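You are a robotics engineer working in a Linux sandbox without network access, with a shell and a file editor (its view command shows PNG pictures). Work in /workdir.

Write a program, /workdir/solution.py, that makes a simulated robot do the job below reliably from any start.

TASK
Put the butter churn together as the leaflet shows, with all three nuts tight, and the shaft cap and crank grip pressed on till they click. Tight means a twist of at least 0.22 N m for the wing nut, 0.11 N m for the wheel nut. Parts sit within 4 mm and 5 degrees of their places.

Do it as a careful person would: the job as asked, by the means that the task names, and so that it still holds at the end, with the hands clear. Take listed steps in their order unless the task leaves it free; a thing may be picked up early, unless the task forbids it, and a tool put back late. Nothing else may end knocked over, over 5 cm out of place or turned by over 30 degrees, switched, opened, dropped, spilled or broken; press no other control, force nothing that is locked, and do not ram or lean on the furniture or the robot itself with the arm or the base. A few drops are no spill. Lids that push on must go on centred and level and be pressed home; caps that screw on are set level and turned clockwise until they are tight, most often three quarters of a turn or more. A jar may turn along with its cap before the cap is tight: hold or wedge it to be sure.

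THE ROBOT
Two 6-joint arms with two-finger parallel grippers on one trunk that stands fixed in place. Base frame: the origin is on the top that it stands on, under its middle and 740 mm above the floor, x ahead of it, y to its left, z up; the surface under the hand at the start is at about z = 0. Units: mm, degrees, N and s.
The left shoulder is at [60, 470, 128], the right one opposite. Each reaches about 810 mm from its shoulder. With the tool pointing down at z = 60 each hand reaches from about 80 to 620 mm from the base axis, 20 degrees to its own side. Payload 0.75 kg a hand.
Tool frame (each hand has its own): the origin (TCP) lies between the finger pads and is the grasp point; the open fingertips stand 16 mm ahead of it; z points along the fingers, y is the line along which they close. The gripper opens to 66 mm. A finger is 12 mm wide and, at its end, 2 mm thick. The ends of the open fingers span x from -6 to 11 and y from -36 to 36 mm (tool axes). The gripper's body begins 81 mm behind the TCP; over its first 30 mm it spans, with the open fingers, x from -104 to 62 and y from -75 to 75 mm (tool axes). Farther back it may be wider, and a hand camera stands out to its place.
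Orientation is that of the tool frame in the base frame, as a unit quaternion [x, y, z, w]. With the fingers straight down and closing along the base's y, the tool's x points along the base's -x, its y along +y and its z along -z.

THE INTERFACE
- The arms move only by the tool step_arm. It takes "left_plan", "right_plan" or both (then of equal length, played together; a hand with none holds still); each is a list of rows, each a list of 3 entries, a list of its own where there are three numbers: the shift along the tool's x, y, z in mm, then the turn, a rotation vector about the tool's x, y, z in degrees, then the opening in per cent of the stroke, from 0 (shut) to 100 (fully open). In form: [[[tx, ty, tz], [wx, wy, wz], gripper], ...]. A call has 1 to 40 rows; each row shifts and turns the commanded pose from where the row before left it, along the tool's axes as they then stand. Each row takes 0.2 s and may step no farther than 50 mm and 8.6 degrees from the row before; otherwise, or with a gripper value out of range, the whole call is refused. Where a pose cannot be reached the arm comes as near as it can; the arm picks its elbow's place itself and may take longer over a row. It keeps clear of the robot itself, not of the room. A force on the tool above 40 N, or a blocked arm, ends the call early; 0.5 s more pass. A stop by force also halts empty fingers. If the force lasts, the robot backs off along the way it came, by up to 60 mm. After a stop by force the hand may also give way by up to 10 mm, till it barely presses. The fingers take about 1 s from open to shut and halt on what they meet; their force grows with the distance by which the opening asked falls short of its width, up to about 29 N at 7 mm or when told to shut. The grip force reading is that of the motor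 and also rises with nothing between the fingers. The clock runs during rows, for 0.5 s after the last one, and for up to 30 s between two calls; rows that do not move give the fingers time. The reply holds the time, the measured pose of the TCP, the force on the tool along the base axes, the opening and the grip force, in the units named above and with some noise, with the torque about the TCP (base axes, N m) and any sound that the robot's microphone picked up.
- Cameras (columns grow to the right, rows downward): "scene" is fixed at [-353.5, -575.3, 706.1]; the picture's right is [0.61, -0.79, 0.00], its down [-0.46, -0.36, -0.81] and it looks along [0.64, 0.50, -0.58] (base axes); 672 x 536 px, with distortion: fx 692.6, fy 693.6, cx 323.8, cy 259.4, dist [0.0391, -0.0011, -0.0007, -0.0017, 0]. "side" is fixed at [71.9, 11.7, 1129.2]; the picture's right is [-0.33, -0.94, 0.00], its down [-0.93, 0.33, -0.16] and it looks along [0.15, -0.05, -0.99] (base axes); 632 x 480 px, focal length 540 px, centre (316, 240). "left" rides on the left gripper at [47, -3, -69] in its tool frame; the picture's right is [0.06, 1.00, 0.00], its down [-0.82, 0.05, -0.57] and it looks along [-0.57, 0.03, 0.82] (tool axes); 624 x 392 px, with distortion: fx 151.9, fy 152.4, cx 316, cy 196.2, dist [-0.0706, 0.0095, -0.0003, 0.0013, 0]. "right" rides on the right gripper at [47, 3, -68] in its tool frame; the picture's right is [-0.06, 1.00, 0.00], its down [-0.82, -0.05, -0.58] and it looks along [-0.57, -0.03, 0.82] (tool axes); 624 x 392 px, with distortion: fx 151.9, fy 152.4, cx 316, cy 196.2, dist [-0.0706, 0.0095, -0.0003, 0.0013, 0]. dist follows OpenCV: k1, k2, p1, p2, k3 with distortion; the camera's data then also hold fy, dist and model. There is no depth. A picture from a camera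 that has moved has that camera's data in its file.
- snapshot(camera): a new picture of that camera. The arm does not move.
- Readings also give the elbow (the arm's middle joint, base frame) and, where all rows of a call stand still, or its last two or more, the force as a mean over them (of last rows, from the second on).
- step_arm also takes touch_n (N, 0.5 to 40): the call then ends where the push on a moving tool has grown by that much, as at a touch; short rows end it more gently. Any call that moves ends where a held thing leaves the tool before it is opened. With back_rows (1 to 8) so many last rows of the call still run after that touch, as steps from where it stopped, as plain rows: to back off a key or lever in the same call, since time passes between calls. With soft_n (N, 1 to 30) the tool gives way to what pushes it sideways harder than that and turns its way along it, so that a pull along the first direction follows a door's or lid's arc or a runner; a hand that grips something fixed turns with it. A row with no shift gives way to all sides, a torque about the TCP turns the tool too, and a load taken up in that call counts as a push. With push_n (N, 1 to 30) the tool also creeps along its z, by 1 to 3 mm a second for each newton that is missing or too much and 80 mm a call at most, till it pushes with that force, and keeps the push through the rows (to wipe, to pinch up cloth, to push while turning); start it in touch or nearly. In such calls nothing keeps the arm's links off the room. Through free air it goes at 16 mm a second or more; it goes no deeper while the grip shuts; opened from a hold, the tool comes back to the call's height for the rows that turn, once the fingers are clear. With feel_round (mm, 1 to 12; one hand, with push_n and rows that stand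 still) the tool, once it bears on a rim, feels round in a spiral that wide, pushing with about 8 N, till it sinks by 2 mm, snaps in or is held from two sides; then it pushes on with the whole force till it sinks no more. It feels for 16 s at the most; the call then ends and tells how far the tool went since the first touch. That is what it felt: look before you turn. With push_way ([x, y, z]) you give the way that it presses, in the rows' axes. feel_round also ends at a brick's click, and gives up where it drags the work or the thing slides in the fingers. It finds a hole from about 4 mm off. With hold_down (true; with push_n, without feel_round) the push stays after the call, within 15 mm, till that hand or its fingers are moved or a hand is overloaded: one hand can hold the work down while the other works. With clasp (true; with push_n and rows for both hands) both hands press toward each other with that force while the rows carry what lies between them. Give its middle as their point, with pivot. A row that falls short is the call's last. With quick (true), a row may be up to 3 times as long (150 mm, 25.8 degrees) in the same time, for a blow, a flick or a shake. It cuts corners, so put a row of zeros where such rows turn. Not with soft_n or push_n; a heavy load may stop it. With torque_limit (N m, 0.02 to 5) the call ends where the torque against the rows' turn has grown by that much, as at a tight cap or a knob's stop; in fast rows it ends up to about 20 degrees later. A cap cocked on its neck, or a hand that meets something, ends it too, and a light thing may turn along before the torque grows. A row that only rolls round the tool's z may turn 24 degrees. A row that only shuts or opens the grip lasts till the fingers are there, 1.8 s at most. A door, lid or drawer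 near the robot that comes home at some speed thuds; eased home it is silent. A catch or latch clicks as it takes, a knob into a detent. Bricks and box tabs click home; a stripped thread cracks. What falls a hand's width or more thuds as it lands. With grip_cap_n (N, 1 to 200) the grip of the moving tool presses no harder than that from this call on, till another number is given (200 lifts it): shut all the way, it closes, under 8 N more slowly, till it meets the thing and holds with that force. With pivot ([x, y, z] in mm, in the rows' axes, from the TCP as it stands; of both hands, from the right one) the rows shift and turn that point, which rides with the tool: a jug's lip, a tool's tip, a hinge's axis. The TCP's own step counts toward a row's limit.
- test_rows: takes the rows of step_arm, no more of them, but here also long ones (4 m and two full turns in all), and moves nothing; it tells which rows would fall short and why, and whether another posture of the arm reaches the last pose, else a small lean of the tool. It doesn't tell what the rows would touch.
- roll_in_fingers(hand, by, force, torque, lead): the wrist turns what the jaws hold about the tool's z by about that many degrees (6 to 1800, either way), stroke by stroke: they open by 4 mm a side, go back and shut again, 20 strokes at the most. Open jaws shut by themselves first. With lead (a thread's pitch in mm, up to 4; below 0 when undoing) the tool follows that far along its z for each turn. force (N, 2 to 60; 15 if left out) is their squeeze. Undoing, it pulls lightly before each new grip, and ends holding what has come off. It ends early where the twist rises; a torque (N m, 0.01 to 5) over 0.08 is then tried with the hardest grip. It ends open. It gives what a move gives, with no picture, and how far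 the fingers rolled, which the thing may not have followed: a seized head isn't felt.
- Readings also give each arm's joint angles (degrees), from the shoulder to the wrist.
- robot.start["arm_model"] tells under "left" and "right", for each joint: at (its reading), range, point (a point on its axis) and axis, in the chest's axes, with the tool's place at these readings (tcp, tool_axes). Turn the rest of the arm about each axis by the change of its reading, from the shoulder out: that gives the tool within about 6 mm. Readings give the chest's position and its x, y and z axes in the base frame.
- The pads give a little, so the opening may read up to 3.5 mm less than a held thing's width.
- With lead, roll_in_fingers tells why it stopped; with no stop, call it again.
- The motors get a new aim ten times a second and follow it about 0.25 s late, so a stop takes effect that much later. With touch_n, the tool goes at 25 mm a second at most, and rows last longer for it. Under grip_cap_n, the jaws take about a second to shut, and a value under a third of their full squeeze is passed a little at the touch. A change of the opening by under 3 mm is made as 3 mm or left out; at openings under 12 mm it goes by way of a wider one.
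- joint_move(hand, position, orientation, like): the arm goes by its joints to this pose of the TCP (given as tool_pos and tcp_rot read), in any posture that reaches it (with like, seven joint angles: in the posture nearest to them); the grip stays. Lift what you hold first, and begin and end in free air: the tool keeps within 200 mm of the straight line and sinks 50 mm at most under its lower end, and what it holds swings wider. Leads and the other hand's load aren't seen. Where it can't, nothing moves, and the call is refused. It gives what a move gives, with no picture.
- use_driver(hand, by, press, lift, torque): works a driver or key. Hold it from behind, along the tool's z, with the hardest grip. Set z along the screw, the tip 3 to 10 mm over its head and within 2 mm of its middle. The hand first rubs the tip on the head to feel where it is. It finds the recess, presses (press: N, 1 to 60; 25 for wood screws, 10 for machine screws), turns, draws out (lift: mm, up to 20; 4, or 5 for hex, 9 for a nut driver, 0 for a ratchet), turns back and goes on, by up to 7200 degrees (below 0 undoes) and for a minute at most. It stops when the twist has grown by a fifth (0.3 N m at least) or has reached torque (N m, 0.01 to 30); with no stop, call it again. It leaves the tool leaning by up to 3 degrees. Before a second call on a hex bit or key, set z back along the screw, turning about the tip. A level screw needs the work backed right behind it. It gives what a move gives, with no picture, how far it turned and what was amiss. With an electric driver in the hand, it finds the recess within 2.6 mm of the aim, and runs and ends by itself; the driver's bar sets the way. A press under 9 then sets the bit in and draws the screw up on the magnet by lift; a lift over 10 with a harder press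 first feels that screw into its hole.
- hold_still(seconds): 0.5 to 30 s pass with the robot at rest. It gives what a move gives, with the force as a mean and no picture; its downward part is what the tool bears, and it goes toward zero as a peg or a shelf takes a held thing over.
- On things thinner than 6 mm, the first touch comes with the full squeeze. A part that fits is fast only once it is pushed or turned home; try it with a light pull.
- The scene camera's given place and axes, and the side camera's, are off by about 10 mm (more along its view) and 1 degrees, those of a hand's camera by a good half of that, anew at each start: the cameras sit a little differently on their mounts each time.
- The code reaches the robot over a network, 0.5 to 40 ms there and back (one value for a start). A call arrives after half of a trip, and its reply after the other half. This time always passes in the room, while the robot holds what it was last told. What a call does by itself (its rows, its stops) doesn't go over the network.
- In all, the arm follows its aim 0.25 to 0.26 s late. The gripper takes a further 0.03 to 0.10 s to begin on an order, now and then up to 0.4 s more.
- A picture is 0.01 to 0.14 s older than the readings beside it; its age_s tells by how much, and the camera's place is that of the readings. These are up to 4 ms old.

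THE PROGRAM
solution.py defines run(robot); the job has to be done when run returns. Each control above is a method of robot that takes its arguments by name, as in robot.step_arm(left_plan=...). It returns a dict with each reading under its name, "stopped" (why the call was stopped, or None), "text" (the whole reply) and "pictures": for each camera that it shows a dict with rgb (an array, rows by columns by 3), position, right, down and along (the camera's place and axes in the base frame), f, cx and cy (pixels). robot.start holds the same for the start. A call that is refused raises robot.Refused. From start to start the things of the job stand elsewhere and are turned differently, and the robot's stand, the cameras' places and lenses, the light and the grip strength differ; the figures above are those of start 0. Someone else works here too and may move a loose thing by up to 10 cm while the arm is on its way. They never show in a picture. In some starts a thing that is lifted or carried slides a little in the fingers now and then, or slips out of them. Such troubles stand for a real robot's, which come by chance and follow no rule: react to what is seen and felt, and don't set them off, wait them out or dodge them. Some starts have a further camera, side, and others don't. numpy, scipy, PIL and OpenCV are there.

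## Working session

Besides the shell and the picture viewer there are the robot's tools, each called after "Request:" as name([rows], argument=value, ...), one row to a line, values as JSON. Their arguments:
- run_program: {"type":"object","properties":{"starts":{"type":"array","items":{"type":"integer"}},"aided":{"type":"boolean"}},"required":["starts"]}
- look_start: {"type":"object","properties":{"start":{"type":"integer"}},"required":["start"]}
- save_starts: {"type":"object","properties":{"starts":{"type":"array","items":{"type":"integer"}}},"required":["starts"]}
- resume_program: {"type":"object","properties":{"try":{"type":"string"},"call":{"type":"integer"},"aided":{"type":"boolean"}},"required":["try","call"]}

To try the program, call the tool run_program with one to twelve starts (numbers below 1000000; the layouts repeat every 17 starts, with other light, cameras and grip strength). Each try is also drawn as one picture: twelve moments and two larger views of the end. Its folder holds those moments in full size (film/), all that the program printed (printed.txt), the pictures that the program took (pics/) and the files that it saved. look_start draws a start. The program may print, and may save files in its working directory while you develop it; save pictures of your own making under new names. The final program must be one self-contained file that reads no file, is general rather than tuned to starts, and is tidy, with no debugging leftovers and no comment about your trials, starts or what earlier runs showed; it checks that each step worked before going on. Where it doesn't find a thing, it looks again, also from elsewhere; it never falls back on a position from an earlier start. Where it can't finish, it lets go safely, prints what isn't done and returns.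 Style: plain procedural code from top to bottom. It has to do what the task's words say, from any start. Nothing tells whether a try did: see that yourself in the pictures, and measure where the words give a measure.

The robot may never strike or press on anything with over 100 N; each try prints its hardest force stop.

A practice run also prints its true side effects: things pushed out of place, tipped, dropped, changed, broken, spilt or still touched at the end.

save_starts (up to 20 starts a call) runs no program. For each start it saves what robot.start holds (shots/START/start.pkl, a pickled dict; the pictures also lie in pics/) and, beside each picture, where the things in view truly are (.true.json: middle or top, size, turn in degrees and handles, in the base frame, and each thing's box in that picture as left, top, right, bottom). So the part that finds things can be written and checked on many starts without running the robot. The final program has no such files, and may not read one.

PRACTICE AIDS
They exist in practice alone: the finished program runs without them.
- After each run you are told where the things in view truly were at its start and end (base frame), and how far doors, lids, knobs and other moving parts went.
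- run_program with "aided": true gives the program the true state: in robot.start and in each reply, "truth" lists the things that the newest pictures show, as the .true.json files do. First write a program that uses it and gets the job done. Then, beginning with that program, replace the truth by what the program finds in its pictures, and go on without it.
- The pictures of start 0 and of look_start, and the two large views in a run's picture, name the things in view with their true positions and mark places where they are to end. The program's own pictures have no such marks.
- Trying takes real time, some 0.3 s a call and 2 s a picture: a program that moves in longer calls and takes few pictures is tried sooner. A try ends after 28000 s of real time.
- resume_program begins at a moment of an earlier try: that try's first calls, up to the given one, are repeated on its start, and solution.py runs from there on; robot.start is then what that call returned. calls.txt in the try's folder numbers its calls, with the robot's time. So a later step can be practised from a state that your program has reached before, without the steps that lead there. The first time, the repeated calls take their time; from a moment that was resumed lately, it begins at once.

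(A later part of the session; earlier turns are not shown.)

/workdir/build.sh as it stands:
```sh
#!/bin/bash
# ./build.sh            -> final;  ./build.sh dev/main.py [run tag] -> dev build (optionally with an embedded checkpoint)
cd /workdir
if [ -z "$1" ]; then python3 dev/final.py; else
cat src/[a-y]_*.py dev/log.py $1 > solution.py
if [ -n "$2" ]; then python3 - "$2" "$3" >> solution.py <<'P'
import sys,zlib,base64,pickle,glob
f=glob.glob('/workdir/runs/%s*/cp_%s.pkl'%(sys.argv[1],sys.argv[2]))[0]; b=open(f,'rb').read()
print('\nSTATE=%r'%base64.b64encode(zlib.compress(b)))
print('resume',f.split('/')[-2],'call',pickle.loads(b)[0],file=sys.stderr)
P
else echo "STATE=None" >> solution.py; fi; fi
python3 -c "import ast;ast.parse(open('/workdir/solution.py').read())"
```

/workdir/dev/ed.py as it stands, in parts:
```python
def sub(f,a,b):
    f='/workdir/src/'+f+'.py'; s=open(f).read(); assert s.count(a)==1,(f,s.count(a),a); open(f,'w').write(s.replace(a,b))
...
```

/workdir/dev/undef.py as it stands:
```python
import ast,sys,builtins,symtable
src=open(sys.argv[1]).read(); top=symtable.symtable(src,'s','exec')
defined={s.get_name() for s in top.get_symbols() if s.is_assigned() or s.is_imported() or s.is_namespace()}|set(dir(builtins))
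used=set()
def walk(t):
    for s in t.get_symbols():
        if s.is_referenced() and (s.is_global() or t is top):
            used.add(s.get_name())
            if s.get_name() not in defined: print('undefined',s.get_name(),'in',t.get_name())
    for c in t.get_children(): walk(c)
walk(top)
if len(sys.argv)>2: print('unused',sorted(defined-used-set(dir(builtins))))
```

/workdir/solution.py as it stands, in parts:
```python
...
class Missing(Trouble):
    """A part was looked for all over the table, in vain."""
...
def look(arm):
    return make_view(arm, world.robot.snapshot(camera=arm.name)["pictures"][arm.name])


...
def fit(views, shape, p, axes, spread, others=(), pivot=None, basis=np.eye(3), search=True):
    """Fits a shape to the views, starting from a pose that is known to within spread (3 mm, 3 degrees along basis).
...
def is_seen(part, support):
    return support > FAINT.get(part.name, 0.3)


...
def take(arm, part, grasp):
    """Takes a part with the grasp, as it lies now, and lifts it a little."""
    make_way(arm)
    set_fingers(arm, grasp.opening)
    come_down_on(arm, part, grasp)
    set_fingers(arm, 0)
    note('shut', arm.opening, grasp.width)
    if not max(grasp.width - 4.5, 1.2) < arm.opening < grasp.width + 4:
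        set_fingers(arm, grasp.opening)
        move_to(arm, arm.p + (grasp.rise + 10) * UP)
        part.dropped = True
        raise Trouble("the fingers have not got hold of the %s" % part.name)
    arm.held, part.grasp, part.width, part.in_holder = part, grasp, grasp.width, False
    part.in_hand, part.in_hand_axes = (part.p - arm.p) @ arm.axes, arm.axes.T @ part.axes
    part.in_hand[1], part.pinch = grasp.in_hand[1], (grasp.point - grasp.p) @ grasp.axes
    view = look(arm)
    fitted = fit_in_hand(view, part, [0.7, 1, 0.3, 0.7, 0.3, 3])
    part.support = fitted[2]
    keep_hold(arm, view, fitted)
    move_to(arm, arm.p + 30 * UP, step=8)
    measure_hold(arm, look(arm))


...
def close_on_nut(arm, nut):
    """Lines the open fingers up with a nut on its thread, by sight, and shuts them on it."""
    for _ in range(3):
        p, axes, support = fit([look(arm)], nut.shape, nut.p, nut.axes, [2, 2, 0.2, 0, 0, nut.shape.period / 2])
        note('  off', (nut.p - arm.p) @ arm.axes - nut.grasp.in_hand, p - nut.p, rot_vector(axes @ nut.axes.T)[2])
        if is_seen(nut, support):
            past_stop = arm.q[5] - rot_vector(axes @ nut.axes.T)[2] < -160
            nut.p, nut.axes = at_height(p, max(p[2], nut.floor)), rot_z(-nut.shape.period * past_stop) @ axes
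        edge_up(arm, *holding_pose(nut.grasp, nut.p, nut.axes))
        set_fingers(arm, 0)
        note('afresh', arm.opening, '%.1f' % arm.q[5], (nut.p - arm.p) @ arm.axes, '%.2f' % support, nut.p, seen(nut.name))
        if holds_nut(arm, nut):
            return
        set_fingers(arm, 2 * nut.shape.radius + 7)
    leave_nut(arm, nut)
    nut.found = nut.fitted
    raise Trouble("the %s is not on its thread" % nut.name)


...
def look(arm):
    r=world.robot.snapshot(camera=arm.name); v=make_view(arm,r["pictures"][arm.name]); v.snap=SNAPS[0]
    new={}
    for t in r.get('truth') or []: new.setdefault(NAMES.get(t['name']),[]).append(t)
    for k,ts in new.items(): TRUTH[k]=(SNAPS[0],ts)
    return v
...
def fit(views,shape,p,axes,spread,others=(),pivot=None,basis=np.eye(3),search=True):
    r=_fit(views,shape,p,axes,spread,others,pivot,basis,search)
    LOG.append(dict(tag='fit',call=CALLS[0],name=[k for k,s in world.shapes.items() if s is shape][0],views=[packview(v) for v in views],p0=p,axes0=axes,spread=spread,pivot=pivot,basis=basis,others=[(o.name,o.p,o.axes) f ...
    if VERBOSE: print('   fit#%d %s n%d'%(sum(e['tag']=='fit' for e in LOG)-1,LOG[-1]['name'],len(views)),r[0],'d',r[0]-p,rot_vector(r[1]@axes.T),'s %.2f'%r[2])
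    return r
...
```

```bash
cd /workdir; cat src/j_survey.py src/k_find.py; cat dev/log.py dev/m30.py
```

```text
# ---------------------------------------------------------------- the first look round

HIGH = 350
# Poses of the hand: bearing and distance from the shoulder, height, yaw, pitch and roll.
MAIN_POSES = ((0, 280, 230, 60, 0, 0), (0, 480, 230, 0, 20, 0), (-15, 400, 260, -90, 0, 15), (-20, 520, 225, 40, 25, 0),
              (-30, 300, 225, -40, -12, 0), (-40, 450, 240, 90, 0, -15), (-45, 540, 225, -20, 15, 10), (-55, 330, 260, 20, 10, 18),
              (-62, 500, 225, -80, 5, 0), (-70, 540, 230, 60, 12, -12), (-80, 380, 225, 110, 0, 0), (-90, 280, 240, -30, 15, -15))
BACK_POSES = ((-105, 360, 230, 20, 15, 0), (-120, 420, 230, -40, 20, 0), (-130, 300, 240, 30, 10, 0), (-150, 300, 230, 70, 15, 0))
LEAFLET_POSES = ((-62, 400, HIGH, 50, 10), (-33, 390, HIGH, -3, 32))
LEAFLET_LEAN, LEAFLET_WIDTH, LEAFLET_HEIGHT = 0.5, 430, 280


def survey_pose(arm, out, radius, z, yaw=0, pitch=0, roll=0):
    """A pose given for the left arm, by its bearing and distance from the shoulder; mirrored for the right one."""
    side = np.sign(arm.shoulder[1])
    axes = rot_z(side * out) @ rot_y(-pitch) @ rot_x(side * roll) @ facing(side * yaw)
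    return at_height(arm.shoulder + polar(radius, side * out), z), axes


def rise(arm):
    """Lifts the hand straight up over everything, leaning it outward where the reach ends."""
    path, out = [], bearing(arm.p - arm.shoulder)
    for z in np.linspace(arm.p[2], max(HIGH, arm.p[2]), 8)[1:]:
        for pitch in range(0, 60, 2):
            axes = rot_z(out) @ rot_y(-pitch) @ rot_z(-out) @ arm.axes
            if within_reach(arm, at_height(arm.p, z), axes, 590):
                path.append(joints_for(arm, at_height(arm.p, z), axes))
                break
    follow(arm, path)


def go_high(arm, p, axes):
    goal = joints_for(arm, p, axes)
    path = np.linspace(arm.q, goal, int(abs(goal - arm.q).max() / 10) + 2)[1:]
    if follow(arm, [(raised(arm, q, HIGH) or [q])[-1] for q in path], 45):
        raise Trouble(world.reply["stopped"])


def track_corners(first, second):
    """Rays to the corners that two pictures from nearly the same place share."""
    one, two = (cv2.cvtColor(view.rgb, cv2.COLOR_RGB2GRAY) for view in (first, second))
    corners = cv2.goodFeaturesToTrack(one, 900, 0.01, 4)
    there, found, _ = cv2.calcOpticalFlowPyrLK(one, two, corners, None, winSize=(13, 13), maxLevel=3)
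    back = cv2.calcOpticalFlowPyrLK(two, one, there, None, winSize=(13, 13), maxLevel=3)[0]
    good = (found[:, 0] > 0) & (norm(back - corners)[:, 0] < 0.7)
    return (first, camera_rays(first, corners[good])), (second, camera_rays(second, there[good]))


def leaflet_tracks(arm):
    """Corners seen in pairs of pictures from high up."""
    tracks = []
    for out, *rest in LEAFLET_POSES:
        pair = []
        for step in (0, 4.5):
            go_high(arm, *survey_pose(arm, out + step, *rest))
            pair.append(look(arm))
        tracks.append(track_corners(*pair))
    go_high(arm, *survey_pose(arm, 0, 250, HIGH))
    return tracks


def triangulate(one, two):
    (first, a), (second, b) = one, two
    a, b = a @ first.frame.T, b @ second.frame.T
    across = np.cross(a, b)
    size = np.maximum(norm(across), 1e-6)
    depth = (np.cross(second.eye - first.eye, b) * across).sum(1) / size ** 2
    good = (depth > 60) & (abs(across @ (second.eye - first.eye)) / size < 0.01 * depth)
    return (first.eye + a * depth[:, None])[good]


def find_leaflet(tracks, slack):
    """Finds the leaning sheet among the corners that stand above the table, and marks it and its stand as obstacles."""
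    points = np.vstack([triangulate(*track) for track in tracks])
    points = points[(points[:, 2] > 40) & (points[:, 2] < LEAFLET_HEIGHT + slack) & (norm(points[:, :2] - [300, 0]) < 600)]
    best = np.zeros(0, int), 0, 0
    for yaw in range(-100, 101):
        offsets = points @ polar(1, yaw, -LEAFLET_LEAN)
        counts = (abs(offsets - offsets[:, None]) < slack).sum(1)
        if len(points) and counts.max() > len(best[0]):
            near = np.flatnonzero(abs(offsets - offsets[counts.argmax()]) < slack)
            best = near, yaw, np.median(offsets[near])
    near, yaw, offset = best
    if len(near) < 40:
        raise Trouble("the leaflet's stand is not found")
    along = points[near] @ polar(1, yaw + 90)
    middle = np.percentile(along[abs(along - np.median(along)) < LEAFLET_WIDTH * 0.8], [1.5, 98.5]).mean()
    side = LEAFLET_WIDTH / 2 - 10
    balls = [rod((22 + LEAFLET_LEAN * z, -side, z), (22 + LEAFLET_LEAN * z, side, z), 20, 28) for z in range(0, LEAFLET_HEIGHT, 25)]
    balls += [rod((150, y, 0), (150, y, 250), 20, 40) for y in (-150, 150)] + [rod((x, -side, -10), (x, side, -10), 20, 50) for x in (70, 120, 170)]
    world.leaflet_balls = moved(np.vstack(balls), rot_z(yaw) @ [offset, middle, 0], rot_z(yaw)) + [0, 0, 0, 2 * slack - 12]
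    note('leaflet', len(points), len(near), yaw, offset, middle)


def survey_views(arm, poses, margin):
    """Pictures from these poses, or from as much above them as the obstacles ask for."""
    views = []
    for pose in poses:
        low = joints_for(arm, *survey_pose(arm, *pose))
        for q in [low] + raised(arm, low, HIGH):
            path = (within_reach(arm, *true_pose(arm, q), 599) and clearance(arm, q, obstacles(arm)) > margin
                    and route(arm, arm.q, q, margin))
            if path:
                go(arm, path)
                views.append(look(arm))
                find_table(views[-1])
                break
    return views


# ---------------------------------------------------------------- finding the parts

# The range of each part's colour against the table's, in logarithms: lightness, red over green, green over blue.
BRASS = (-0.95, 0.1), (0.1, 0.35), (0.4, 1.1)
COLOURS = {
    "base": ((-0.5, -0.1), (-0.26, -0.13), (0.03, 0.14)),
    "lid": ((-0.35, 0.2), (0.1, 0.25), (0.19, 0.38)),
    "seal": ((-0.6, -0.1), (0.4, 0.9), (0.22, 0.55)),
    "wheel": ((-0.8, -0.1), (0.55, 1.4), (-0.05, 0.16)),
    "jar": ((-0.2, 0.0), (-0.12, -0.04), (-0.01, 0.03)),
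    "paddle": ((-1.1, 0.1), (0.1, 0.27), (0.2, 0.45)),
    "cork": ((-0.5, 0.15), (0.14, 0.3), (0.24, 0.44)),
    "holder": ((-0.5, 0.2), (0.1, 0.25), (0.19, 0.38)),
    "grip": ((-1.3, -0.4), (0.12, 0.4), (0.02, 0.18)),
    "pinion": BRASS,
    "wing nut": BRASS,
    "spacer": ((-1.5, -0.4), (-0.05, 0.04), (-0.06, 0.04)),
    "cap": ((0.14, 0.7), (-0.04, 0.04), (-0.04, 0.04)),
    "wheel nut": ((-0.7, 0.5), (-0.04, 0.04), (-0.05, 0.04)),
}
BARE_TABLE = (-0.06, 0.06), (-0.02, 0.02), (-0.02, 0.02)
SHADED_TABLE = (-0.3, 0.12), (-0.03, 0.03), (-0.03, 0.03)


def rests(part):
    """The ways in which a part may rest: its axes and the height of its origin."""
    ways = [(np.eye(3), 0)]
    if part.name in ("wing nut", "grip") or part.dropped and part.name in LYING:
        ways.append(LYING[part.name])
    if part.dropped and part.name == "wing nut":
        ways.append((rot_x(124), 12.7))
    if part.dropped and part.name in ("cork", "pinion", "cap", "wheel nut"):
        ways.append((rot_x(180), part.shape.height - 10))
    return ways


def open_pixels(view):
    """The pixels of a view that neither the hand nor the jar hides."""
    mask, jar = np.zeros(view.rgb.shape[:2], np.uint8), named("jar")
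    mask[2:175, 2:-2] = 1
    if jar.found:
        rims = project(view, moved(jar.shape.balls, jar.p, jar.axes)[:, :3])
        cv2.fillPoly(mask, [cv2.convexHull(rims.astype(np.int32))], 0)
    return mask


def top_view(views):
    """The table as seen from above, in colours against the table's own: the median of the five best views of each cell."""
    grid = MAP + np.float32([0, 0, 7])
    layers, weights = np.full((5,) + MAP.shape, np.inf, np.float32), np.zeros((5,) + MAP.shape[:2], np.float32)
    for view in views:
        pixels, distance = project(view, grid), norm(grid - view.eye)
        shown = sample(open_pixels(view), pixels) * (distance < 1.9 * view.eye[2])
        tones = np.log(view.rgb.astype(np.float32) + 6) - np.float32(view.table_light + view.table_hue)
        weight = shown * view.eye[2] ** 2 / distance ** 4
        better = weight > weights.min(0)
        cells = (weights.argmin(0)[better], *np.nonzero(better))
        layers[cells], weights[cells] = sample(tones, pixels)[better], weight[better]
    count = (weights > 0).sum(0)
    tones = np.take_along_axis(np.sort(layers, 0), ((count - 1).clip(0) // 2)[None, ..., None], 0)[0]
    tones[count == 0] = -3
    light = tones.mean(2)
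    grey = np.float32((abs(tones - light[..., None]).max(2) < 0.04) & (abs(light) < 0.6))
    around = masked_blur(light, grey, 10)
    around = masked_blur(light, grey * (abs(light - around) < 0.1), 8)
    return np.dstack([light - around, tones[..., 0] - tones[..., 1], tones[..., 1] - tones[..., 2]])


def likeness(top, colour):
    """How well each cell of the top view agrees with a range of colours, from 0 to 1."""
    low, high = np.float32(colour).T
    slack = np.float32([0.03, 0.006, 0.006]) + 0.12 * np.minimum(abs(low), abs(high))
    return np.exp(-0.5 * ((np.maximum(np.maximum(low - top, top - high), 0) / slack) ** 2).sum(2))


def silhouette(shape, p, axes, half):
    """The cells round the origin that a part covers."""
    marks = np.arange(-3 * half - 1, 3 * half + 2) * CELL / 3
    points = np.stack(np.meshgrid(marks, marks, [2.0, 7.0, 12.0], indexing="ij"), -1)
    covered = inside(shape, (points.reshape(-1, 3) - p) @ axes).reshape(points.shape[:3]).any(2)
    return cv2.resize(np.float32(covered), (2 * half + 1,) * 2, interpolation=cv2.INTER_AREA)


def free_cells(but=None):
    """The cells of the map that no known thing covers."""
    free = np.ones(MAP.shape[:2], np.float32)
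    feet = [hoop(105, 0, 8, arm.shoulder[:2]) for arm in world.arms] + [hoop(60, 0, 8, (-10, 0)), world.leaflet_balls]
    for balls in feet + [footprint(part) for part in world.parts if part.found and part is not but]:
        outline = cv2.convexHull(np.round(map_pixels(balls)).astype(np.int32))
        cv2.fillPoly(free, [outline], 0)
        cv2.polylines(free, [outline], True, 0, 5)
    return free


def lies_free(part):
    return sample(free_cells(part), map_pixels(middle(part))) > 0.5


def candidates(part, axes, z, top, count):
    """The likeliest poses in the top view of a part that rests in this way, each with its score."""
    shape = world.shapes.get(part.name + " from afar", part.shape)
    p = at_height(-axes[:, 2] * (shape.height - 10) / 2, z)
    half = int(max(shape.radius, 25) / CELL) + 12
    body = silhouette(shape, p, axes, half)
    away = ndimage.distance_transform_edt(body < 0.3) * CELL - {"jar": 14, "paddle": 7}.get(part.name, 0)
    rim = np.float32((away > 3) & (away < 11))
    like = likeness(top, COLOURS[part.name]) * (1 - likeness(top, BARE_TABLE)) * free_cells()
    unlike = np.maximum(like, 0.6 * (1 - likeness(top, SHADED_TABLE)))
    period = 360 if abs(axes[2, 2]) < 0.9 else shape.period * (shape.radius > 44 or part.name == "wing nut")
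    yaws, scores = np.arange(0, max(period, 1), 6 if shape.radius > 60 else 15), []
    for yaw in yaws:
        turn = cv2.getRotationMatrix2D((half, half), float(yaw), 1)
        within, around = (cv2.warpAffine(k, turn, k.shape) / k.sum() for k in (body, rim))
        scores.append(cv2.filter2D(like, -1, within) - cv2.filter2D(unlike, -1, around))
    score, found = np.max(scores, 0), []
    while len(found) < count and score.max() > 0.05:
        cell = np.unravel_index(score.argmax(), score.shape)
        turn = rot_z(yaws[np.argmax([s[cell] for s in scores])])
        found.append(Record(name=part.name, shape=shape, p=MAP[cell] + turn @ p, axes=turn @ axes, score=score[cell]))
        score[norm(MAP - MAP[cell]) < max(1.2 * shape.radius, 22)] = -1
    return found


def nearest_views(views, p, count):
    """The views that show a point of the table best."""
    shown = [view for view in views for u, v in [project(view, p)] if 20 < u < view.rgb.shape[1] - 20 and 15 < v < 170]
    return sorted(shown, key=lambda view: norm(view.eye - p))[:count]


def refit_either_way(part, views, spread):
    """Fits a part as it is taken to lie and, where that may be mistaken, also turned about."""
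    turns = range(0, 360, 30) if part.name == "wheel" else (0, 180) if part.name == "lid" or abs(part.axes[2, 2]) < 0.9 else (0,)
    guesses = [Record(**{**vars(part), "p": middle(part) + rot_z(turn) @ (part.p - middle(part)),
                         "axes": rot_z(turn) @ part.axes, "stands_for": part}) for turn in turns]
    supports = [refit(guess, views, spread) for guess in guesses]
    best = int(np.argmax([support * crispness(views, guess) ** 0.5 for guess, support in zip(guesses, supports)]))
    part.p, part.axes = guesses[best].p, guesses[best].axes
    return supports[best]


def find_parts(views, wanted):
    """Finds parts by their colour and outline from above, and proves each by its edges in the views."""
    for part in wanted:
        part.found = False
    if named("shaft").in_holder:
        named("shaft").found = named("holder").found
    top = top_view(views)
    for part in wanted:
        guesses, proven = [guess for rest in rests(part) for guess in candidates(part, *rest, top, 8)], []
        for guess in sorted(guesses, key=lambda guess: -guess.score)[:3 if part.shape.radius > 50 else 8]:
            near = nearest_views(views, middle(guess), 6)
            guess.support = refit_either_way(guess, near, {"jar": 8, "paddle": 9, "holder": 14, "wheel nut": 14}.get(part.name, 4))
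            merit = (guess.score + (2.5 if len(near) > 1 else 1.7) * guess.support - 0.4 * sum(norm(guess.p - p) < 25 for p in part.looked_at)
                     - part.p.any() * np.clip(norm((guess.p - part.p)[:2]) / 250 - 0.4, 0, 0.8))
            note('guess', part.name, guess.p, '%.2f %.2f' % (guess.score, guess.support), len(near))
            if guess.support > (0.36 if part.name in ("holder", "cork") else 0.2) and lies_free(guess):
                proven.append((merit, len(proven), guess))
                if merit > 1.8:
                    break
        if proven:
            guess = max(proven)[2]
            part.p, part.axes, part.support, part.found = guess.p, guess.axes, guess.support, True
        if proven and part.name == "jar":
            top = top_view(views)
        if proven and part.name == "holder" and named("shaft").in_holder:
            named("shaft").p, named("shaft").found = part.p + 4 * UP, True


def search(wanted):
    """Looks for parts again: first round the place where they were, then all over the table from new places."""
    for turn, count in ((0, 6), (5, 32), (-5, 32)):
        poses = [(arm, (out + turn, radius, z, yaw + 5 * turn, pitch, roll))
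                 for arm in world.arms for out, radius, z, yaw, pitch, roll in MAIN_POSES + BACK_POSES]
        nearness = [min(norm((survey_pose(arm, *pose)[0] - part.p)[:2]) for part in wanted) for arm, pose in poses]
        poses = [poses[n] for n in sorted(np.argsort(nearness)[:count])]
        views = []
        for arm in world.arms:
            if any(owner is arm for owner, _ in poses):
                make_way(arm)
                views += survey_views(arm, [pose for owner, pose in poses if owner is arm], 20)
        find_parts(views, wanted)
        wanted = [part for part in wanted if not part.found]
        if not wanted:
            return
    raise Missing("the %s is not to be found" % wanted[0].name)


def survey():
    """Finds the leaflet's stand, calibrates both arms and finds all parts."""
    for arm in world.arms:
        arm.errors = np.zeros(17)
        reset_aim(arm)
        rise(arm)
    for arm in world.arms:
        go_high(arm, *survey_pose(arm, 0, 250, HIGH))
    tracks = [track for arm in world.arms for track in leaflet_tracks(arm)]
    find_leaflet(tracks, 25)
    views = []
    for arm in world.arms:
        views += survey_views(arm, MAIN_POSES, 20) + survey_views(arm, BACK_POSES, 30)
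        park(arm)
    gap = calibrate(views, ((16, 1), (10, 2), (4, 4)))
    note('calibrated', len(views), gap)
    if gap > 3:
        raise Trouble("the arms cannot be calibrated")
    for track in tracks:
        for view, _ in track:
            place_camera(view)
    find_leaflet(tracks, 7)
    wanted = [part for part in world.parts if part.name in COLOURS]
    find_parts(views, wanted)
    if not all(part.found for part in wanted):
        search([part for part in wanted if not part.found])
    for part in wanted:
        if not is_seen(part, part.support - 0.05):
            examine(part)
    corners = [part.p for part in world.parts] + [arm.shoulder for arm in world.arms]
    world.table = cv2.convexHull(np.float32(corners)[:, :2].copy())


def stands_in_holder(shaft):
    """Fits the holder to pictures from close by, and the shaft in it; tells whether the shaft is there."""
    holder = named("holder")
    for _ in range(3):
        shaft.p, shaft.axes, shaft.found, shaft.in_holder = holder.p + 4 * UP, rot_z(bearing(shaft.axes[:, 0])), True, True
        arm = nearest_arm(holder.p)
        make_way(arm)
        views = look_round(arm, holder.p + 100 * UP, 145, (30, 45), (-40, 40))
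        if is_seen(holder, refit(holder, views, 3)):
            shaft.p, shaft.axes, support = fit(views, shaft.shape, holder.p + 4 * UP, shaft.axes, [1, 1, 0, 1, 1, 30])
            note('examine shaft', len(views), shaft.p, '%.2f' % support, seen('shaft'))
            shaft.found = shaft.in_holder = is_seen(shaft, support)
            return shaft.found
        holder.looked_at.append(holder.p)
        search([holder])
    raise Trouble("the shaft's holder cannot be made out")


def examine(part):
    """Fits a loose part to pictures from close by; searches for it where it is gone."""
    where = part.p
    if part.name == "shaft" and (part.in_holder or not part.found):
        if stands_in_holder(part):
            return
        part.p, part.dropped = where, True
    for _ in range(3):
        searched = not part.found
        if searched:
            search([part])
        arm = nearest_arm(part.p)
        make_way(arm)
        views = look_round(arm, middle(part), 92 + 0.8 * part.shape.radius + 0.6 * part.shape.height, (55, 68, 42), (-35, 35))
        support = fit_closely(part, views)
        note('examine', part.name, len(views), part.p, part.axes[:, 2], bearing(part.axes[:, 0]), '%.2f' % support, seen(part.name))
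        if is_seen(part, support) and (lies_free(part) or not searched):
            if part.name == "pinion" and upright(part):
                find_square(part, views + look_round(arm, part.p + 16 * UP, 78, (70, 60), (-45, 45)))
            return
        part.found = False
        part.looked_at.append(part.p)
    raise Trouble("the %s cannot be made out" % part.name)


def fit_closely(part, views):
    """Fits a resting part by its plain shape, in each way that it may have come to rest, then by its teeth if it has any."""
    plain = world.shapes.get(part.name + " from afar", world.shapes[part.name])
    guesses = [Record(**{**vars(part), "shape": plain, "stands_for": part})]
    for axes, z in rests(part) if part.dropped else ():
        for yaw in (0, 45, 90, 135) if abs(axes[2, 2]) < 0.9 else (bearing(part.axes[:, 0]),):
            p = at_height(middle(part) - rot_z(yaw) @ axes[:, 2] * (plain.height - 10) / 2, z)
            guesses.append(Record(**{**vars(guesses[0]), "p": p, "axes": rot_z(yaw) @ axes}))
    supports = [refit_either_way(guess, views, 6 if part.dropped else 3.5) for guess in guesses]
    best, support = guesses[int(np.argmax(supports + 0.03 * np.array([upright(guess) for guess in guesses])))], max(supports)
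    part.p, part.axes, part.shape = best.p, best.axes, world.shapes[part.name] if upright(best) else plain
    if part.shape is not plain:
        spread = [2.5, 2.5, 0, 0, 0, 4] if part.name == "wheel" else [1, 1, 0, 0, 0, 15]
        part.p, part.axes, fine = fit(views, part.shape, part.p, part.axes, spread, neighbours(part))
        support = max(support, fine)
    if part.name == "wheel":
        find_pin(part, views)
    note('closely', np.array(supports), support)
    return support


def find_pin(wheel, views):
    """Turns the wheel's model on by whole teeth till its crank pin agrees with the views."""
    turns = [rot_z(11.25 * k) @ wheel.axes for k in range(-16, 16)]
    supports = [fit(views, world.shapes["crank pin"], wheel.p, axes, [0.3, 0.3, 0, 0, 0, 0.5], search=False)[2] for axes in turns]
    note('pin', np.argmax(supports) - 16, np.sort(supports)[-3:])
    wheel.axes = turns[int(np.argmax(supports))]


def find_square(pinion, views):
    """Turns the pinion's model on by whole teeth till its square hole agrees with the views."""
    pinion.p, pinion.axes, _ = fit(views, pinion.shape, pinion.p, pinion.axes, [0.7, 0.7, 0.5, 0, 0, 4], neighbours(pinion))
    turns = [rot_z(36 * k) @ pinion.axes for k in range(5)]
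    supports = [fit(views, world.shapes["pinion's hole"], pinion.p, axes, [0.2, 0.2, 0.2, 0, 0, 0.3], search=False)[2] for axes in turns]
    pinion.axes = turns[int(np.argmax(supports))]
    note('square', len(views), np.array(supports), bearing(pinion.axes[:, 0]), seen('pinion'))
import pickle,time as _time,zlib,base64,traceback
LOG=[]; CALLS=[0]; SNAPS=[0]; T0=_time.time()
np.set_printoptions(precision=2,suppress=True,linewidth=200)
class Spy:
    def __init__(s,r): s.r=r; s.start=r.start; s.Refused=r.Refused
    def __getattr__(s,n):
        f=getattr(s.r,n)
        def g(**k):
            CALLS[0]+=1; SNAPS[0]+=n=='snapshot'; return f(**k)
        return g
def keep(tag,**k):
    k['tag']=tag; k['call']=CALLS[0]; k['reply']={a:b for a,b in world.reply.items() if a!='pictures'}; LOG.append(k)
def packview(v):
    d={a:(b.name if a=='arm' else b) for a,b in vars(v).items() if a in('arm','q','matrix','dist','opening')}
    d['snap']=getattr(v,'snap',None); d['errors']=v.arm.errors.copy(); return d
def keepview(tag,v,**k): keep(tag,view=packview(v),errors=v.arm.errors.copy(),**k)
def dump(): pickle.dump(dict(log=LOG,snaps=SNAPS[0],arms=[{k:v for k,v in vars(a).items() if k!='held'} for a in world.arms]),open('log.pkl','wb'))
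def checkpoint(tag):
    shapes=[(p,p.shape) for p in world.parts]
    for p in world.parts: p.shape=None
    d={k:v for k,v in vars(world).items() if k not in('robot','shapes','views')}; d['reply']={a:b for a,b in world.reply.items() if a!='pictures'}
    pickle.dump((CALLS[0],d),open('cp_%s.pkl'%tag,'wb'))
    for p,s in shapes: p.shape=s
    note('[cp %s call %d clock %.0f real %.0f]'%(tag,CALLS[0],world.reply['clock'],_time.time()-T0))
def restore(robot):
    CALLS[0],d=pickle.loads(zlib.decompress(base64.b64decode(STATE))); vars(world).update(d); world.robot=Spy(robot)
    world.shapes=make_shapes(); world.views=[]
    for p in world.parts: p.shape=world.shapes[p.name]
NAMES={'churn base':'base','churn jar':'jar','churn shaft':'shaft','churn paddle':'paddle','seal ring':'seal','churn lid':'lid','small pinion':'pinion','spacer bush':'spacer','crank wheel':'wheel','cork stopper':'cork','wing nut':'wing nut','shaft cap':'cap','wheel nut':'wheel nut','crank grip':'grip'}
def truth(name=None):
    out=[]
    for c in ('side',):
        try: out+=[t for t in world.robot.snapshot(camera=c).get('truth') or [] if t not in out]
        except Exception: pass
    return [(NAMES.get(t['name']),t['centre'],t['yaw'],t['tilt'],t['foot_top_z']) for t in out if name is None or NAMES.get(t['name'])==name]
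def truth_parts():
    world.shapes=make_shapes(); world.parts=[]
    for t in world.robot.start['truth']:
        if t['name'] not in NAMES: continue
        n=NAMES[t['name']]; c=np.array(t['centre'],float); A=rot_z(t['yaw']); p=at_height(c,4 if n=='shaft' else 0)
        if n=='wing nut': A=A@rot_x(90); p=c-A@[0,0,10]
        if n=='grip': A=A@rot_z(180)@rot_y(86); p=c-A@[0,0,24]
        if n=='lid': p=p-A@[0,3.5,0]
        world.parts.append(Record(name=n,found=True,p=p,axes=A,shape=world.shapes[n]))
        if n=='shaft': world.parts.append(Record(name='holder',found=True,p=at_height(p,0),axes=np.eye(3),shape=world.shapes['holder']))
    x0=[p for p in world.parts if p.name=='shaft'][0].p[0]+110
    world.leaflet_balls=np.vstack([rod((x0+0.5*z+10,-220,z),(x0+0.5*z+10,280,z),20) for z in range(0,301,25)])
def P(name,k=0): return [p for p in world.parts if p.name==name][k]
def dev_calibrate():
    L,R=world.arms; rng=np.random.default_rng(0); V=[]
    park=lambda a:travel(a,at_height(a.shoulder+polar(250,0),260),facing(0))
    for a in world.arms: reset_aim(a)
    park(R)
    for a in world.arms:
        s=1 if a is L else -1
        for k in range(16):
            for _ in range(200):
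                az=-s*rng.uniform(-5,75); p=at_height(a.shoulder+polar(rng.uniform(260,520),az),rng.uniform(130,260))
                ax=rot_z(az)@rot_x(rng.uniform(-20,20)*(k%3==0))@rot_z(-az)@facing(az*.5+rng.uniform(-90,90),rng.uniform(-15,15)*(k%2))
                if within_reach(a,p,ax) and clearance(a,joints_for(a,p,ax),obstacles(a))>35: break
            travel(a,p,ax); v=look(a); find_table(v); V.append(v); keepview('cal',v,aim=a.aim)
        park(a)
    print(calibrate(V,((16,1),(10,2),(4,4))),L.errors,R.errors)

_look=look
TRUTH={}
def look(arm):
    r=world.robot.snapshot(camera=arm.name); v=make_view(arm,r["pictures"][arm.name]); v.snap=SNAPS[0]
    new={}
    for t in r.get('truth') or []: new.setdefault(NAMES.get(t['name']),[]).append(t)
    for k,ts in new.items(): TRUTH[k]=(SNAPS[0],ts)
    return v
def seen(name):
    if name not in TRUTH: return '<no truth>'
    n,ts=TRUTH[name]; out=[]; b=TRUTH.get('base',(0,[None]))[1][0]
    for t in ts:
        c=np.array(t['centre'],float); rel=b and name!='base' and t['foot_top_z'][0]>8
        if rel: c=(c-b['centre'])@rot_z(b['yaw'])
        out.append('%s(%.0f,%.0f) z%s y%s t%s'%('rel' if rel else 'at',c[0],c[1],t['foot_top_z'][0],t['yaw'],t['tilt']))
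    return '<%s%s>'%('; '.join(out),'' if n==SNAPS[0] else ' old%d'%(SNAPS[0]-n))
_find_parts=find_parts
def find_parts(views,wanted):
    for v in views: keepview('find',v)
    return _find_parts(views,wanted)
_fit=fit
def fit(views,shape,p,axes,spread,others=(),pivot=None,basis=np.eye(3),search=True):
    r=_fit(views,shape,p,axes,spread,others,pivot,basis,search)
    LOG.append(dict(tag='fit',call=CALLS[0],name=[k for k,s in world.shapes.items() if s is shape][0],views=[packview(v) for v in views],p0=p,axes0=axes,spread=spread,pivot=pivot,basis=basis,others=[(o.name,o.p,o.axes) for o in others],out=r))
    if VERBOSE: print('   fit#%d %s n%d'%(sum(e['tag']=='fit' for e in LOG)-1,LOG[-1]['name'],len(views)),r[0],'d',r[0]-p,rot_vector(r[1]@axes.T),'s %.2f'%r[2])
    return r
VERBOSE=False
NOTES=open('notes.txt','w')
def note(*a): print('%d|%d'%(CALLS[0],SNAPS[0]),*[round(float(x),2) if isinstance(x,(float,np.floating)) else x for x in a],file=NOTES,flush=True)
def M(arm): return np.array(world.reply[arm.name+'_moment'])
def heard(): return [l for l in world.reply['text'].split('\n') if any(w in l.lower() for w in('sound','hear','click','crack','microph'))]
_restore=restore
def restore(robot):
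    _restore(robot)
    vars(world).setdefault('dice',np.random.default_rng(0)); vars(world).setdefault('setbacks',0)
    for a in world.arms: vars(a).setdefault('rows',np.inf)
    if not hasattr(world.arms[0],'level'):
        for a in world.arms: a.settled=(np.zeros(6),np.zeros(6))
    for p in world.parts:
        for k,v in dict(urged=0,clicks=0,dropped=False).items(): vars(p).setdefault(k,v)
_take_readings=take_readings
def take_readings(reply):
    _take_readings(reply)
    for l in reply['text'].split('\n'):
        if l.startswith('heard'): note('HEARD',l)

_examine=examine
def examine(part):
    if _time.time()-T0>3100: raise KeyError('TIME LIMIT')
    return _examine(part)
_look_at_churn=look_at_churn
def look_at_churn(part):
    if _time.time()-T0>3300: raise KeyError('TIME LIMIT')
    return _look_at_churn(part)
STOP=99
def run(robot):
    first=0
    if STATE: restore(robot); first=world.step
    else: set_up(Spy(robot)); make_parts()
    try:
        for k,(name,*job) in list(enumerate(steps()))[first:STOP]:
            world.step=k
            if k>first: checkpoint('s%d'%k)
            note('=====',k,name,'clock %.0f cpu %.0f'%(world.reply['clock'],_time.process_time()))
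            keep_trying(*job)
            if k==0: note([(p.name,p.p,p.found) for p in world.parts])
        world.step=k+1; checkpoint('s%d'%(k+1))
        for arm in world.arms: park(arm)
        print('DONE clock %.0f cpu %.0f real %.0f'%(world.reply['clock'],_time.process_time(),_time.time()-T0))
    except Exception as e:
        note(traceback.format_exc()); print('FAILED',k,name,repr(e)[:200])
    finally: dump()
```

```bash
cd /workdir; cat dev/s.sh; W=190 dev/s.sh 047_start64 8 "near, far\|in place" | head -70
```

```text
#!/bin/bash
# s.sh run step [exclude] : the notes of one step
awk "/===== $2 /{f=1} /===== $(($2+1)) /{f=0} f" /workdir/runs/$1/notes.txt | grep "^[0-9]*|" | grep -v "    sink\|    settle\|travelled\|guess\|plain, fine\|closely\|\[cp ${3:+\\|$3}" | cut -c1-${W:-175}
504|117 ===== 8 the wing nut clock 824 cpu 53
509|119 examine wing nut 2 [ 357.89 -156.8     7.82] [-0.36  0.93 -0.  ] -159.09 0.57 <at(352,-149) z0.0 y-160.0 t90; at(455,-319) z0.0 y-13.0 t90>
509|119 shift wing nut right -30 7 [ 357.89 -156.8     7.82] -> [160.   -80.     1.86] [-0.22  0.1   0.97]
512|120 hover wing nut right -30 0.64
517|121 at grasp [ 0.07 -1.28  0.31] 0.67
518|121 shut 34.7 36
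519|122 hold wing nut [-0.94  1.51 -0.03] [-0.07  0.02  1.99] 0.68
521|123 detour [ 376.48 -311.82  232.95]
529|124 set down [ 2.31  0.29 -0.6 ] [-0.3 -2.  12.6]
533|125 rests [163.39 -80.9    0.  ] 0.62 <at(162,-80) z0.0 y-122.0 t0; at(455,-319) z0.0 y-13.0 t90>
537|127 examine wing nut 2 [163.03 -80.13   0.  ] [0. 0. 1.] -121.02 0.58 <at(162,-80) z0.0 y-122.0 t0; at(455,-319) z0.0 y-13.0 t90>
542|128 hover wing nut left 0 0.65
549|129 at grasp [-1.13 -0.25  0.09] 0.66
550|129 shut 14.9 15.6
551|130 hold wing nut [0.79 0.41 0.1 ] [-0.   -0.02  0.31] 0.64
559|132 gauge [-0.83  0.26  0.  ] miss [ 0.11  0.25 -1.19] <rel(71,1) z160.0 y82.0 t0; at(455,-319) z0.0 y-13.0 t90>
566|132 entered [-1.23  0.05 -4.71] [ 3.2 -9.2  5.7]
567|132 down [-1.23  0.05  7.29] [ 1.4 -1.7 -4. ]
571|132 pull test 0.92 [ -3.7   7.8 -13.6]
577|133   off [-11.31   5.87  -0.01] [-3.27 -0.41 -0.02] -8.47
579|133 afresh 12.3 -30.7 [ 4.62  3.88 21.32] 0.17 [240.8   18.47 144.96] <rel(72,0) z145.0 y142.0 t0; at(455,-319) z0.0 y-13.0 t90>
580|133 stroke 180 False 0.16
585|134   off [-10.58   8.06   1.75] [3.82 3.24 0.01] 64.53
587|134 afresh 33.9 -30.9 [ 1.81  5.46 21.34] 0.17 [240.8   18.47 144.34] <rel(73,-1) z145.0 y66.0 t0; at(455,-319) z0.0 y-13.0 t90>
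589|135   off [1.53 0.14 0.22] [-0.58 -4.35  0.02] -71.81
590|135 afresh 34.6 -31.0 [ 2.83  5.69 21.09] 0.22 [240.8   18.47 144.34] <rel(73,-1) z145.0 y61.0 t0; at(455,-319) z0.0 y-13.0 t90>
592|136   off [2.07 0.93 0.07] [-1.56 -4.1   0.01] 66.82
594|136 afresh 33.8 -31.1 [ 1.48  5.83 20.83] 0.22 [240.8   18.47 144.34] <rel(73,-1) z145.0 y53.0 t0; at(455,-319) z0.0 y-13.0 t90>
598|136 TROUBLE the wing nut is not on its thread
604|139 churn lid 3 [-2.17 -6.17  0.  ] 2.2 0.61
604|139 shaft [ 0.71  0.35 17.  ] [0. 0. 1.] -10.89 0.55 <rel(1,0) z17.0 y-100.0 t1>
604|139 seated? wing nut home [-1.12 -1.05  0.56] 0.14 high [-0.94 -0.19  5.51] 0.30 tilt 2.8 <rel(73,-1) z145.0 y46.0 t0; at(455,-319) z0.0 y-13.0 t90>
608|140   off [-0.87  1.05 -4.37] [ 0.32 -0.02 -0.02] 51.91
610|140 afresh 14.9 -113.6 [ 3.13  0.12 20.06] 0.60 [241.89  11.25 144.49] <rel(73,-1) z145.0 y46.0 t0; at(455,-319) z0.0 y-13.0 t90>
611|140 stroke 262 False 0.08
616|141   off [-5.88  2.49  0.26] [-2.64  0.42 -0.01] 0.5
621|141 afresh 14.9 -32.3 [ 3.74 -0.02 18.45] 0.62 [239.25  11.68 143.57] <rel(71,-0) z144.0 y144.0 t0; at(455,-319) z0.0 y-13.0 t90>
622|141 stroke 444 False 0.11
627|142   off [-3.54  1.49 -0.87] [-0.38  0.16 -0.01] -0.91
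629|142 afresh 14.9 -30.0 [ 2.78 -0.05 21.15] 0.64 [238.87  11.84 142.92] <rel(71,-0) z144.0 y-38.0 t0; at(455,-319) z0.0 y-13.0 t90>
630|142 stroke 624 False 0.08
635|143   off [-2.78  2.16  0.99] [0.42 0.03 0.  ] 1.02
640|143 afresh 14.9 -30.6 [ 4.09  0.29 16.75] 0.62 [239.3   11.87 142.3 ] <rel(71,-0) z143.0 y143.0 t0; at(455,-319) z0.0 y-13.0 t90>
641|143 stroke 803 False 0.11
646|144   off [-4.9   2.12 -2.68] [-0.24  0.25 -0.02] -0.2
648|144 afresh 14.9 -30.7 [ 3.28  0.28 21.56] 0.62 [239.06  12.12 141.65] <rel(71,0) z142.0 y-37.0 t0; at(455,-319) z0.0 y-13.0 t90>
649|144 stroke 983 False 0.12
654|145   off [-3.68  2.06  1.79] [ 0.02  0.01 -0.01] 0.02
659|145 afresh 14.9 -31.6 [ 3.83  0.35 16.05] 0.62 [239.07  12.12 141.02] <rel(71,-1) z142.0 y144.0 t0; at(455,-319) z0.0 y-13.0 t90>
660|145 stroke 1164 False 0.11
665|146   off [-4.43  1.83 -3.84] [-0.53 -0.16 -0.01] 0.19
668|146 afresh 14.9 -30.9 [ 4.95  0.03 20.17] 0.60 [238.54  11.97 140.38] <rel(71,0) z141.0 y-37.0 t0; at(455,-319) z0.0 y-13.0 t90>
669|146 stroke 1343 False 0.09
674|147   off [-4.25  1.23  0.74] [-0.01  0.02 -0.  ] -0.17
676|147 afresh 14.9 -31.0 [ 3.15  0.04 20.59] 0.59 [238.54  11.98 139.75] <rel(71,0) z140.0 y143.0 t0; at(455,-319) z0.0 y-13.0 t90>
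677|147 stroke 1465 False 0.15
686|150 churn lid 3 [-1.86  0.83  0.  ] -0.85 0.66
686|150 shaft [ 0.72  0.34 17.  ] [0. 0. 1.] -12.61 0.49 <rel(0,0) z17.0 y-102.0 t1>
686|150 seated? wing nut home [-1.17 -1.01  0.03] 0.64 high [-1.13 -1.12  0.1 ] 0.64 tilt 0.4 <rel(71,0) z140.0 y22.0 t0; at(455,-319) z0.0 y-13.0 t90>
```

```bash
cd /workdir; cat dev/slips.sh; ls runs | sed 's/_.*//' | uniq -c | tail -22; grep -H "SLIP" runs/04[0-7]*/notes.txt | cut -c1-170
```

```text
#!/bin/bash
for d in /workdir/runs/$1*; do echo "$(basename $d): $(grep -h 'TROUBLE' $d/notes.txt | sed 's/^[0-9|]* TROUBLE the //; s/ of the fingers//; s/fingers have not got hold of the/no-hold/' | cut -c1-40 | uniq -c | awk '{n=$1; $1=""; printf "%s%s;", $0, (n>1?" x" n:"")}' | cut -c1-${W:-400}) => $(tail -1 $d/printed.txt | cut -c1-60)"; done
      1 026
      1 027
      1 028
      1 029
      1 030
      1 031
      1 032
      1 033
      1 034
      1 035
      4 036
     12 037
      3 038
      1 039
     10 040
      3 041
      1 042
      1 043
     12 044
      1 045
     12 046
     12 047
runs/040_start35/notes.txt:204|74 SLIP jar 0.0 clock: 405.7
runs/040_start38/notes.txt:211|72 SLIP shaft 0.0 clock: 412.2
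runs/040_start42/notes.txt:218|73 SLIP wing nut 0.0 clock: 403.8
runs/040_start43/notes.txt:688|230 SLIP wing nut 0.0 clock: 1269.5
runs/044_start45/notes.txt:483|132 SLIP seal 2.1 [389.   279.83  45.39] base [329.64 118.7    0.  ] <at(365,238) z-2.0 y-153.0 t174>
runs/044_start45/notes.txt:561|151 SLIP seal 2.7 [363.72 146.96 147.72] base [329.73 118.81   0.  ] <rel(0,-3) z132.0 y-155.0 t176>
runs/044_start45/notes.txt:669|187 SLIP seal 2.9 [146.67 236.34  47.04] base [329.85 118.5    0.  ] <at(114,198) z0.0 y-175.0 t179>
runs/044_start45/notes.txt:709|202 SLIP seal 2.1 [291.17  89.46 158.16] base [330.29 118.34   0.  ] <rel(-208,-91) z29.0 y176.0 t177>
runs/044_start46/notes.txt:1251|269 SLIP wheel 0.0 [ 386.75 -514.47   54.95] base [354.48 127.44   0.  ] <at(388,-517) z0.0 y151.0 t0>
runs/044_start46/notes.txt:1324|292 SLIP wheel 0.0 [238.11 -55.4  116.22] base [354.72 127.01   0.  ] <rel(-77,204) z20.0 y-132.0 t1>
runs/044_start47/notes.txt:285|78 SLIP paddle 0.0 [252.15  58.45 160.29] base [262.94  86.33   0.  ] <rel(-3,2) z44.0 y-12.0 t3; rel(16,-0) z114.0 y-100.0 t70>
runs/044_start49/notes.txt:403|115 SLIP lid 0.0 [ 276.19 -196.97  146.48] base [223.26  94.05   0.  ] <rel(-44,278) z21.0 y-3.0 t1>
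runs/044_start51/notes.txt:980|295 SLIP wing nut 0.0 [436.07 257.27  31.81] base [313.14 111.79   0.  ] <at(441,257) z-6.0 y-123.0 t91; at(178,-346) z0.0 y129.0 t90>
runs/046_start45/notes.txt:262|81 SLIP shaft 0.0 [450.42 179.82 186.41] base [326.62 117.4    0.  ] <rel(35,134) z29.0 y-90.0 t0>
runs/046_start49/notes.txt:618|142 SLIP wing nut 0.0 [ 535.76 -245.84   38.23] base [221.65  96.15   0.  ] <at(538,-239) z0.0 y-146.0 t90; rel(73,-0) z140.0 y-32.0 t0>
runs/046_start52/notes.txt:1661|373 SLIP wing nut 0.0 [212.55 -51.6   43.77] base [334.89  85.56   0.  ] <at(211,-59) z-4.0 y-168.0 t90; at(503,-363) z0.0 y-71.0 t90>
runs/046_start56/notes.txt:696|176 SLIP wing nut 0.0 [ 355.18 -206.3    79.57] base [265.75  80.49   0.  ] <rel(305,4) z28.0 y-99.0 t90; rel(72,-1) z140.0 y-171.0 t0>
runs/046_start58/notes.txt:880|202 SLIP wing nut 0.0 [344.03 -78.39  74.04] base [335.76 123.21   0.  ] <rel(-119,81) z28.0 y-162.0 t16; rel(-71,0) z140.0 y-1.0 t0>
runs/046_start58/notes.txt:1891|410 SLIP grip 0.0 [420.05 205.62 245.88] base [341.65 133.1    0.  ] <rel(-26,-55) z169.0 y34.0 t5>
runs/047_start59/notes.txt:261|82 SLIP wing nut 0.0 [442.97  63.11 280.72] base [270.91  72.67   0.  ] <at(95,-68) z-6.0 y-47.0 t90; rel(68,154) z21.0 y-83.0 t85>
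runs/047_start63/notes.txt:148|54 SLIP grip 0.0 [334.43 229.33 148.06] base [432.65  32.91   0.  ] <rel(202,-11) z21.0 y123.0 t85>
runs/047_start64/notes.txt:113|47 SLIP jar 0.0 [ 71.4  293.36 201.75] base [263.44  86.59   0.  ] <rel(-157,-200) z27.0 y60.0 t1>
```

```bash
cd /workdir; cat dev/ed.py; python3 - <<'E'
exec(open('dev/ed.py').read())
sub('i_screw','''        p, axes, support = fit([look(arm)], nut.shape, nut.p, nut.axes, [2, 2, 0.2, 0, 0, nut.shape.period / 2])
''','''        view = look(arm)
        for spread in (2, 7):
            p, axes, support = fit([view], nut.shape, nut.p, nut.axes, [spread, spread, 0.2, 0, 0, nut.shape.period / 2])
            if is_seen(nut, support - 0.08):
                break
''')
sub('k_find','''        part.p, part.dropped = where, True
''','''        part.p, part.dropped = where, True
        raise Missing("the shaft is not in its holder")
''')
E
./build.sh dev/m30.py; python3 dev/undef.py solution.py
```

```text
def sub(f,a,b):
    f='/workdir/src/'+f+'.py'; s=open(f).read(); assert s.count(a)==1,(f,s.count(a),a); open(f,'w').write(s.replace(a,b))
def setdef(f,name,text):
    "replace a top-level def"
    import re
    f='/workdir/src/'+f+'.py'; s=open(f).read()
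    m=re.search(r'^def %s\(.*?(?=^\S|\Z)'%name,s,re.S|re.M) ; assert m,(f,name)
    m2=re.compile(r'^def %s\(.*?\n(?=\n\n\S|\n*\Z)'%name,re.S|re.M).search(s); assert m2
    open(f,'w').write(s[:m2.start()]+(text.strip('\n')+'\n' if text else '')+(s[m2.end():] if text else s[m2.end():].lstrip('\n')))
```

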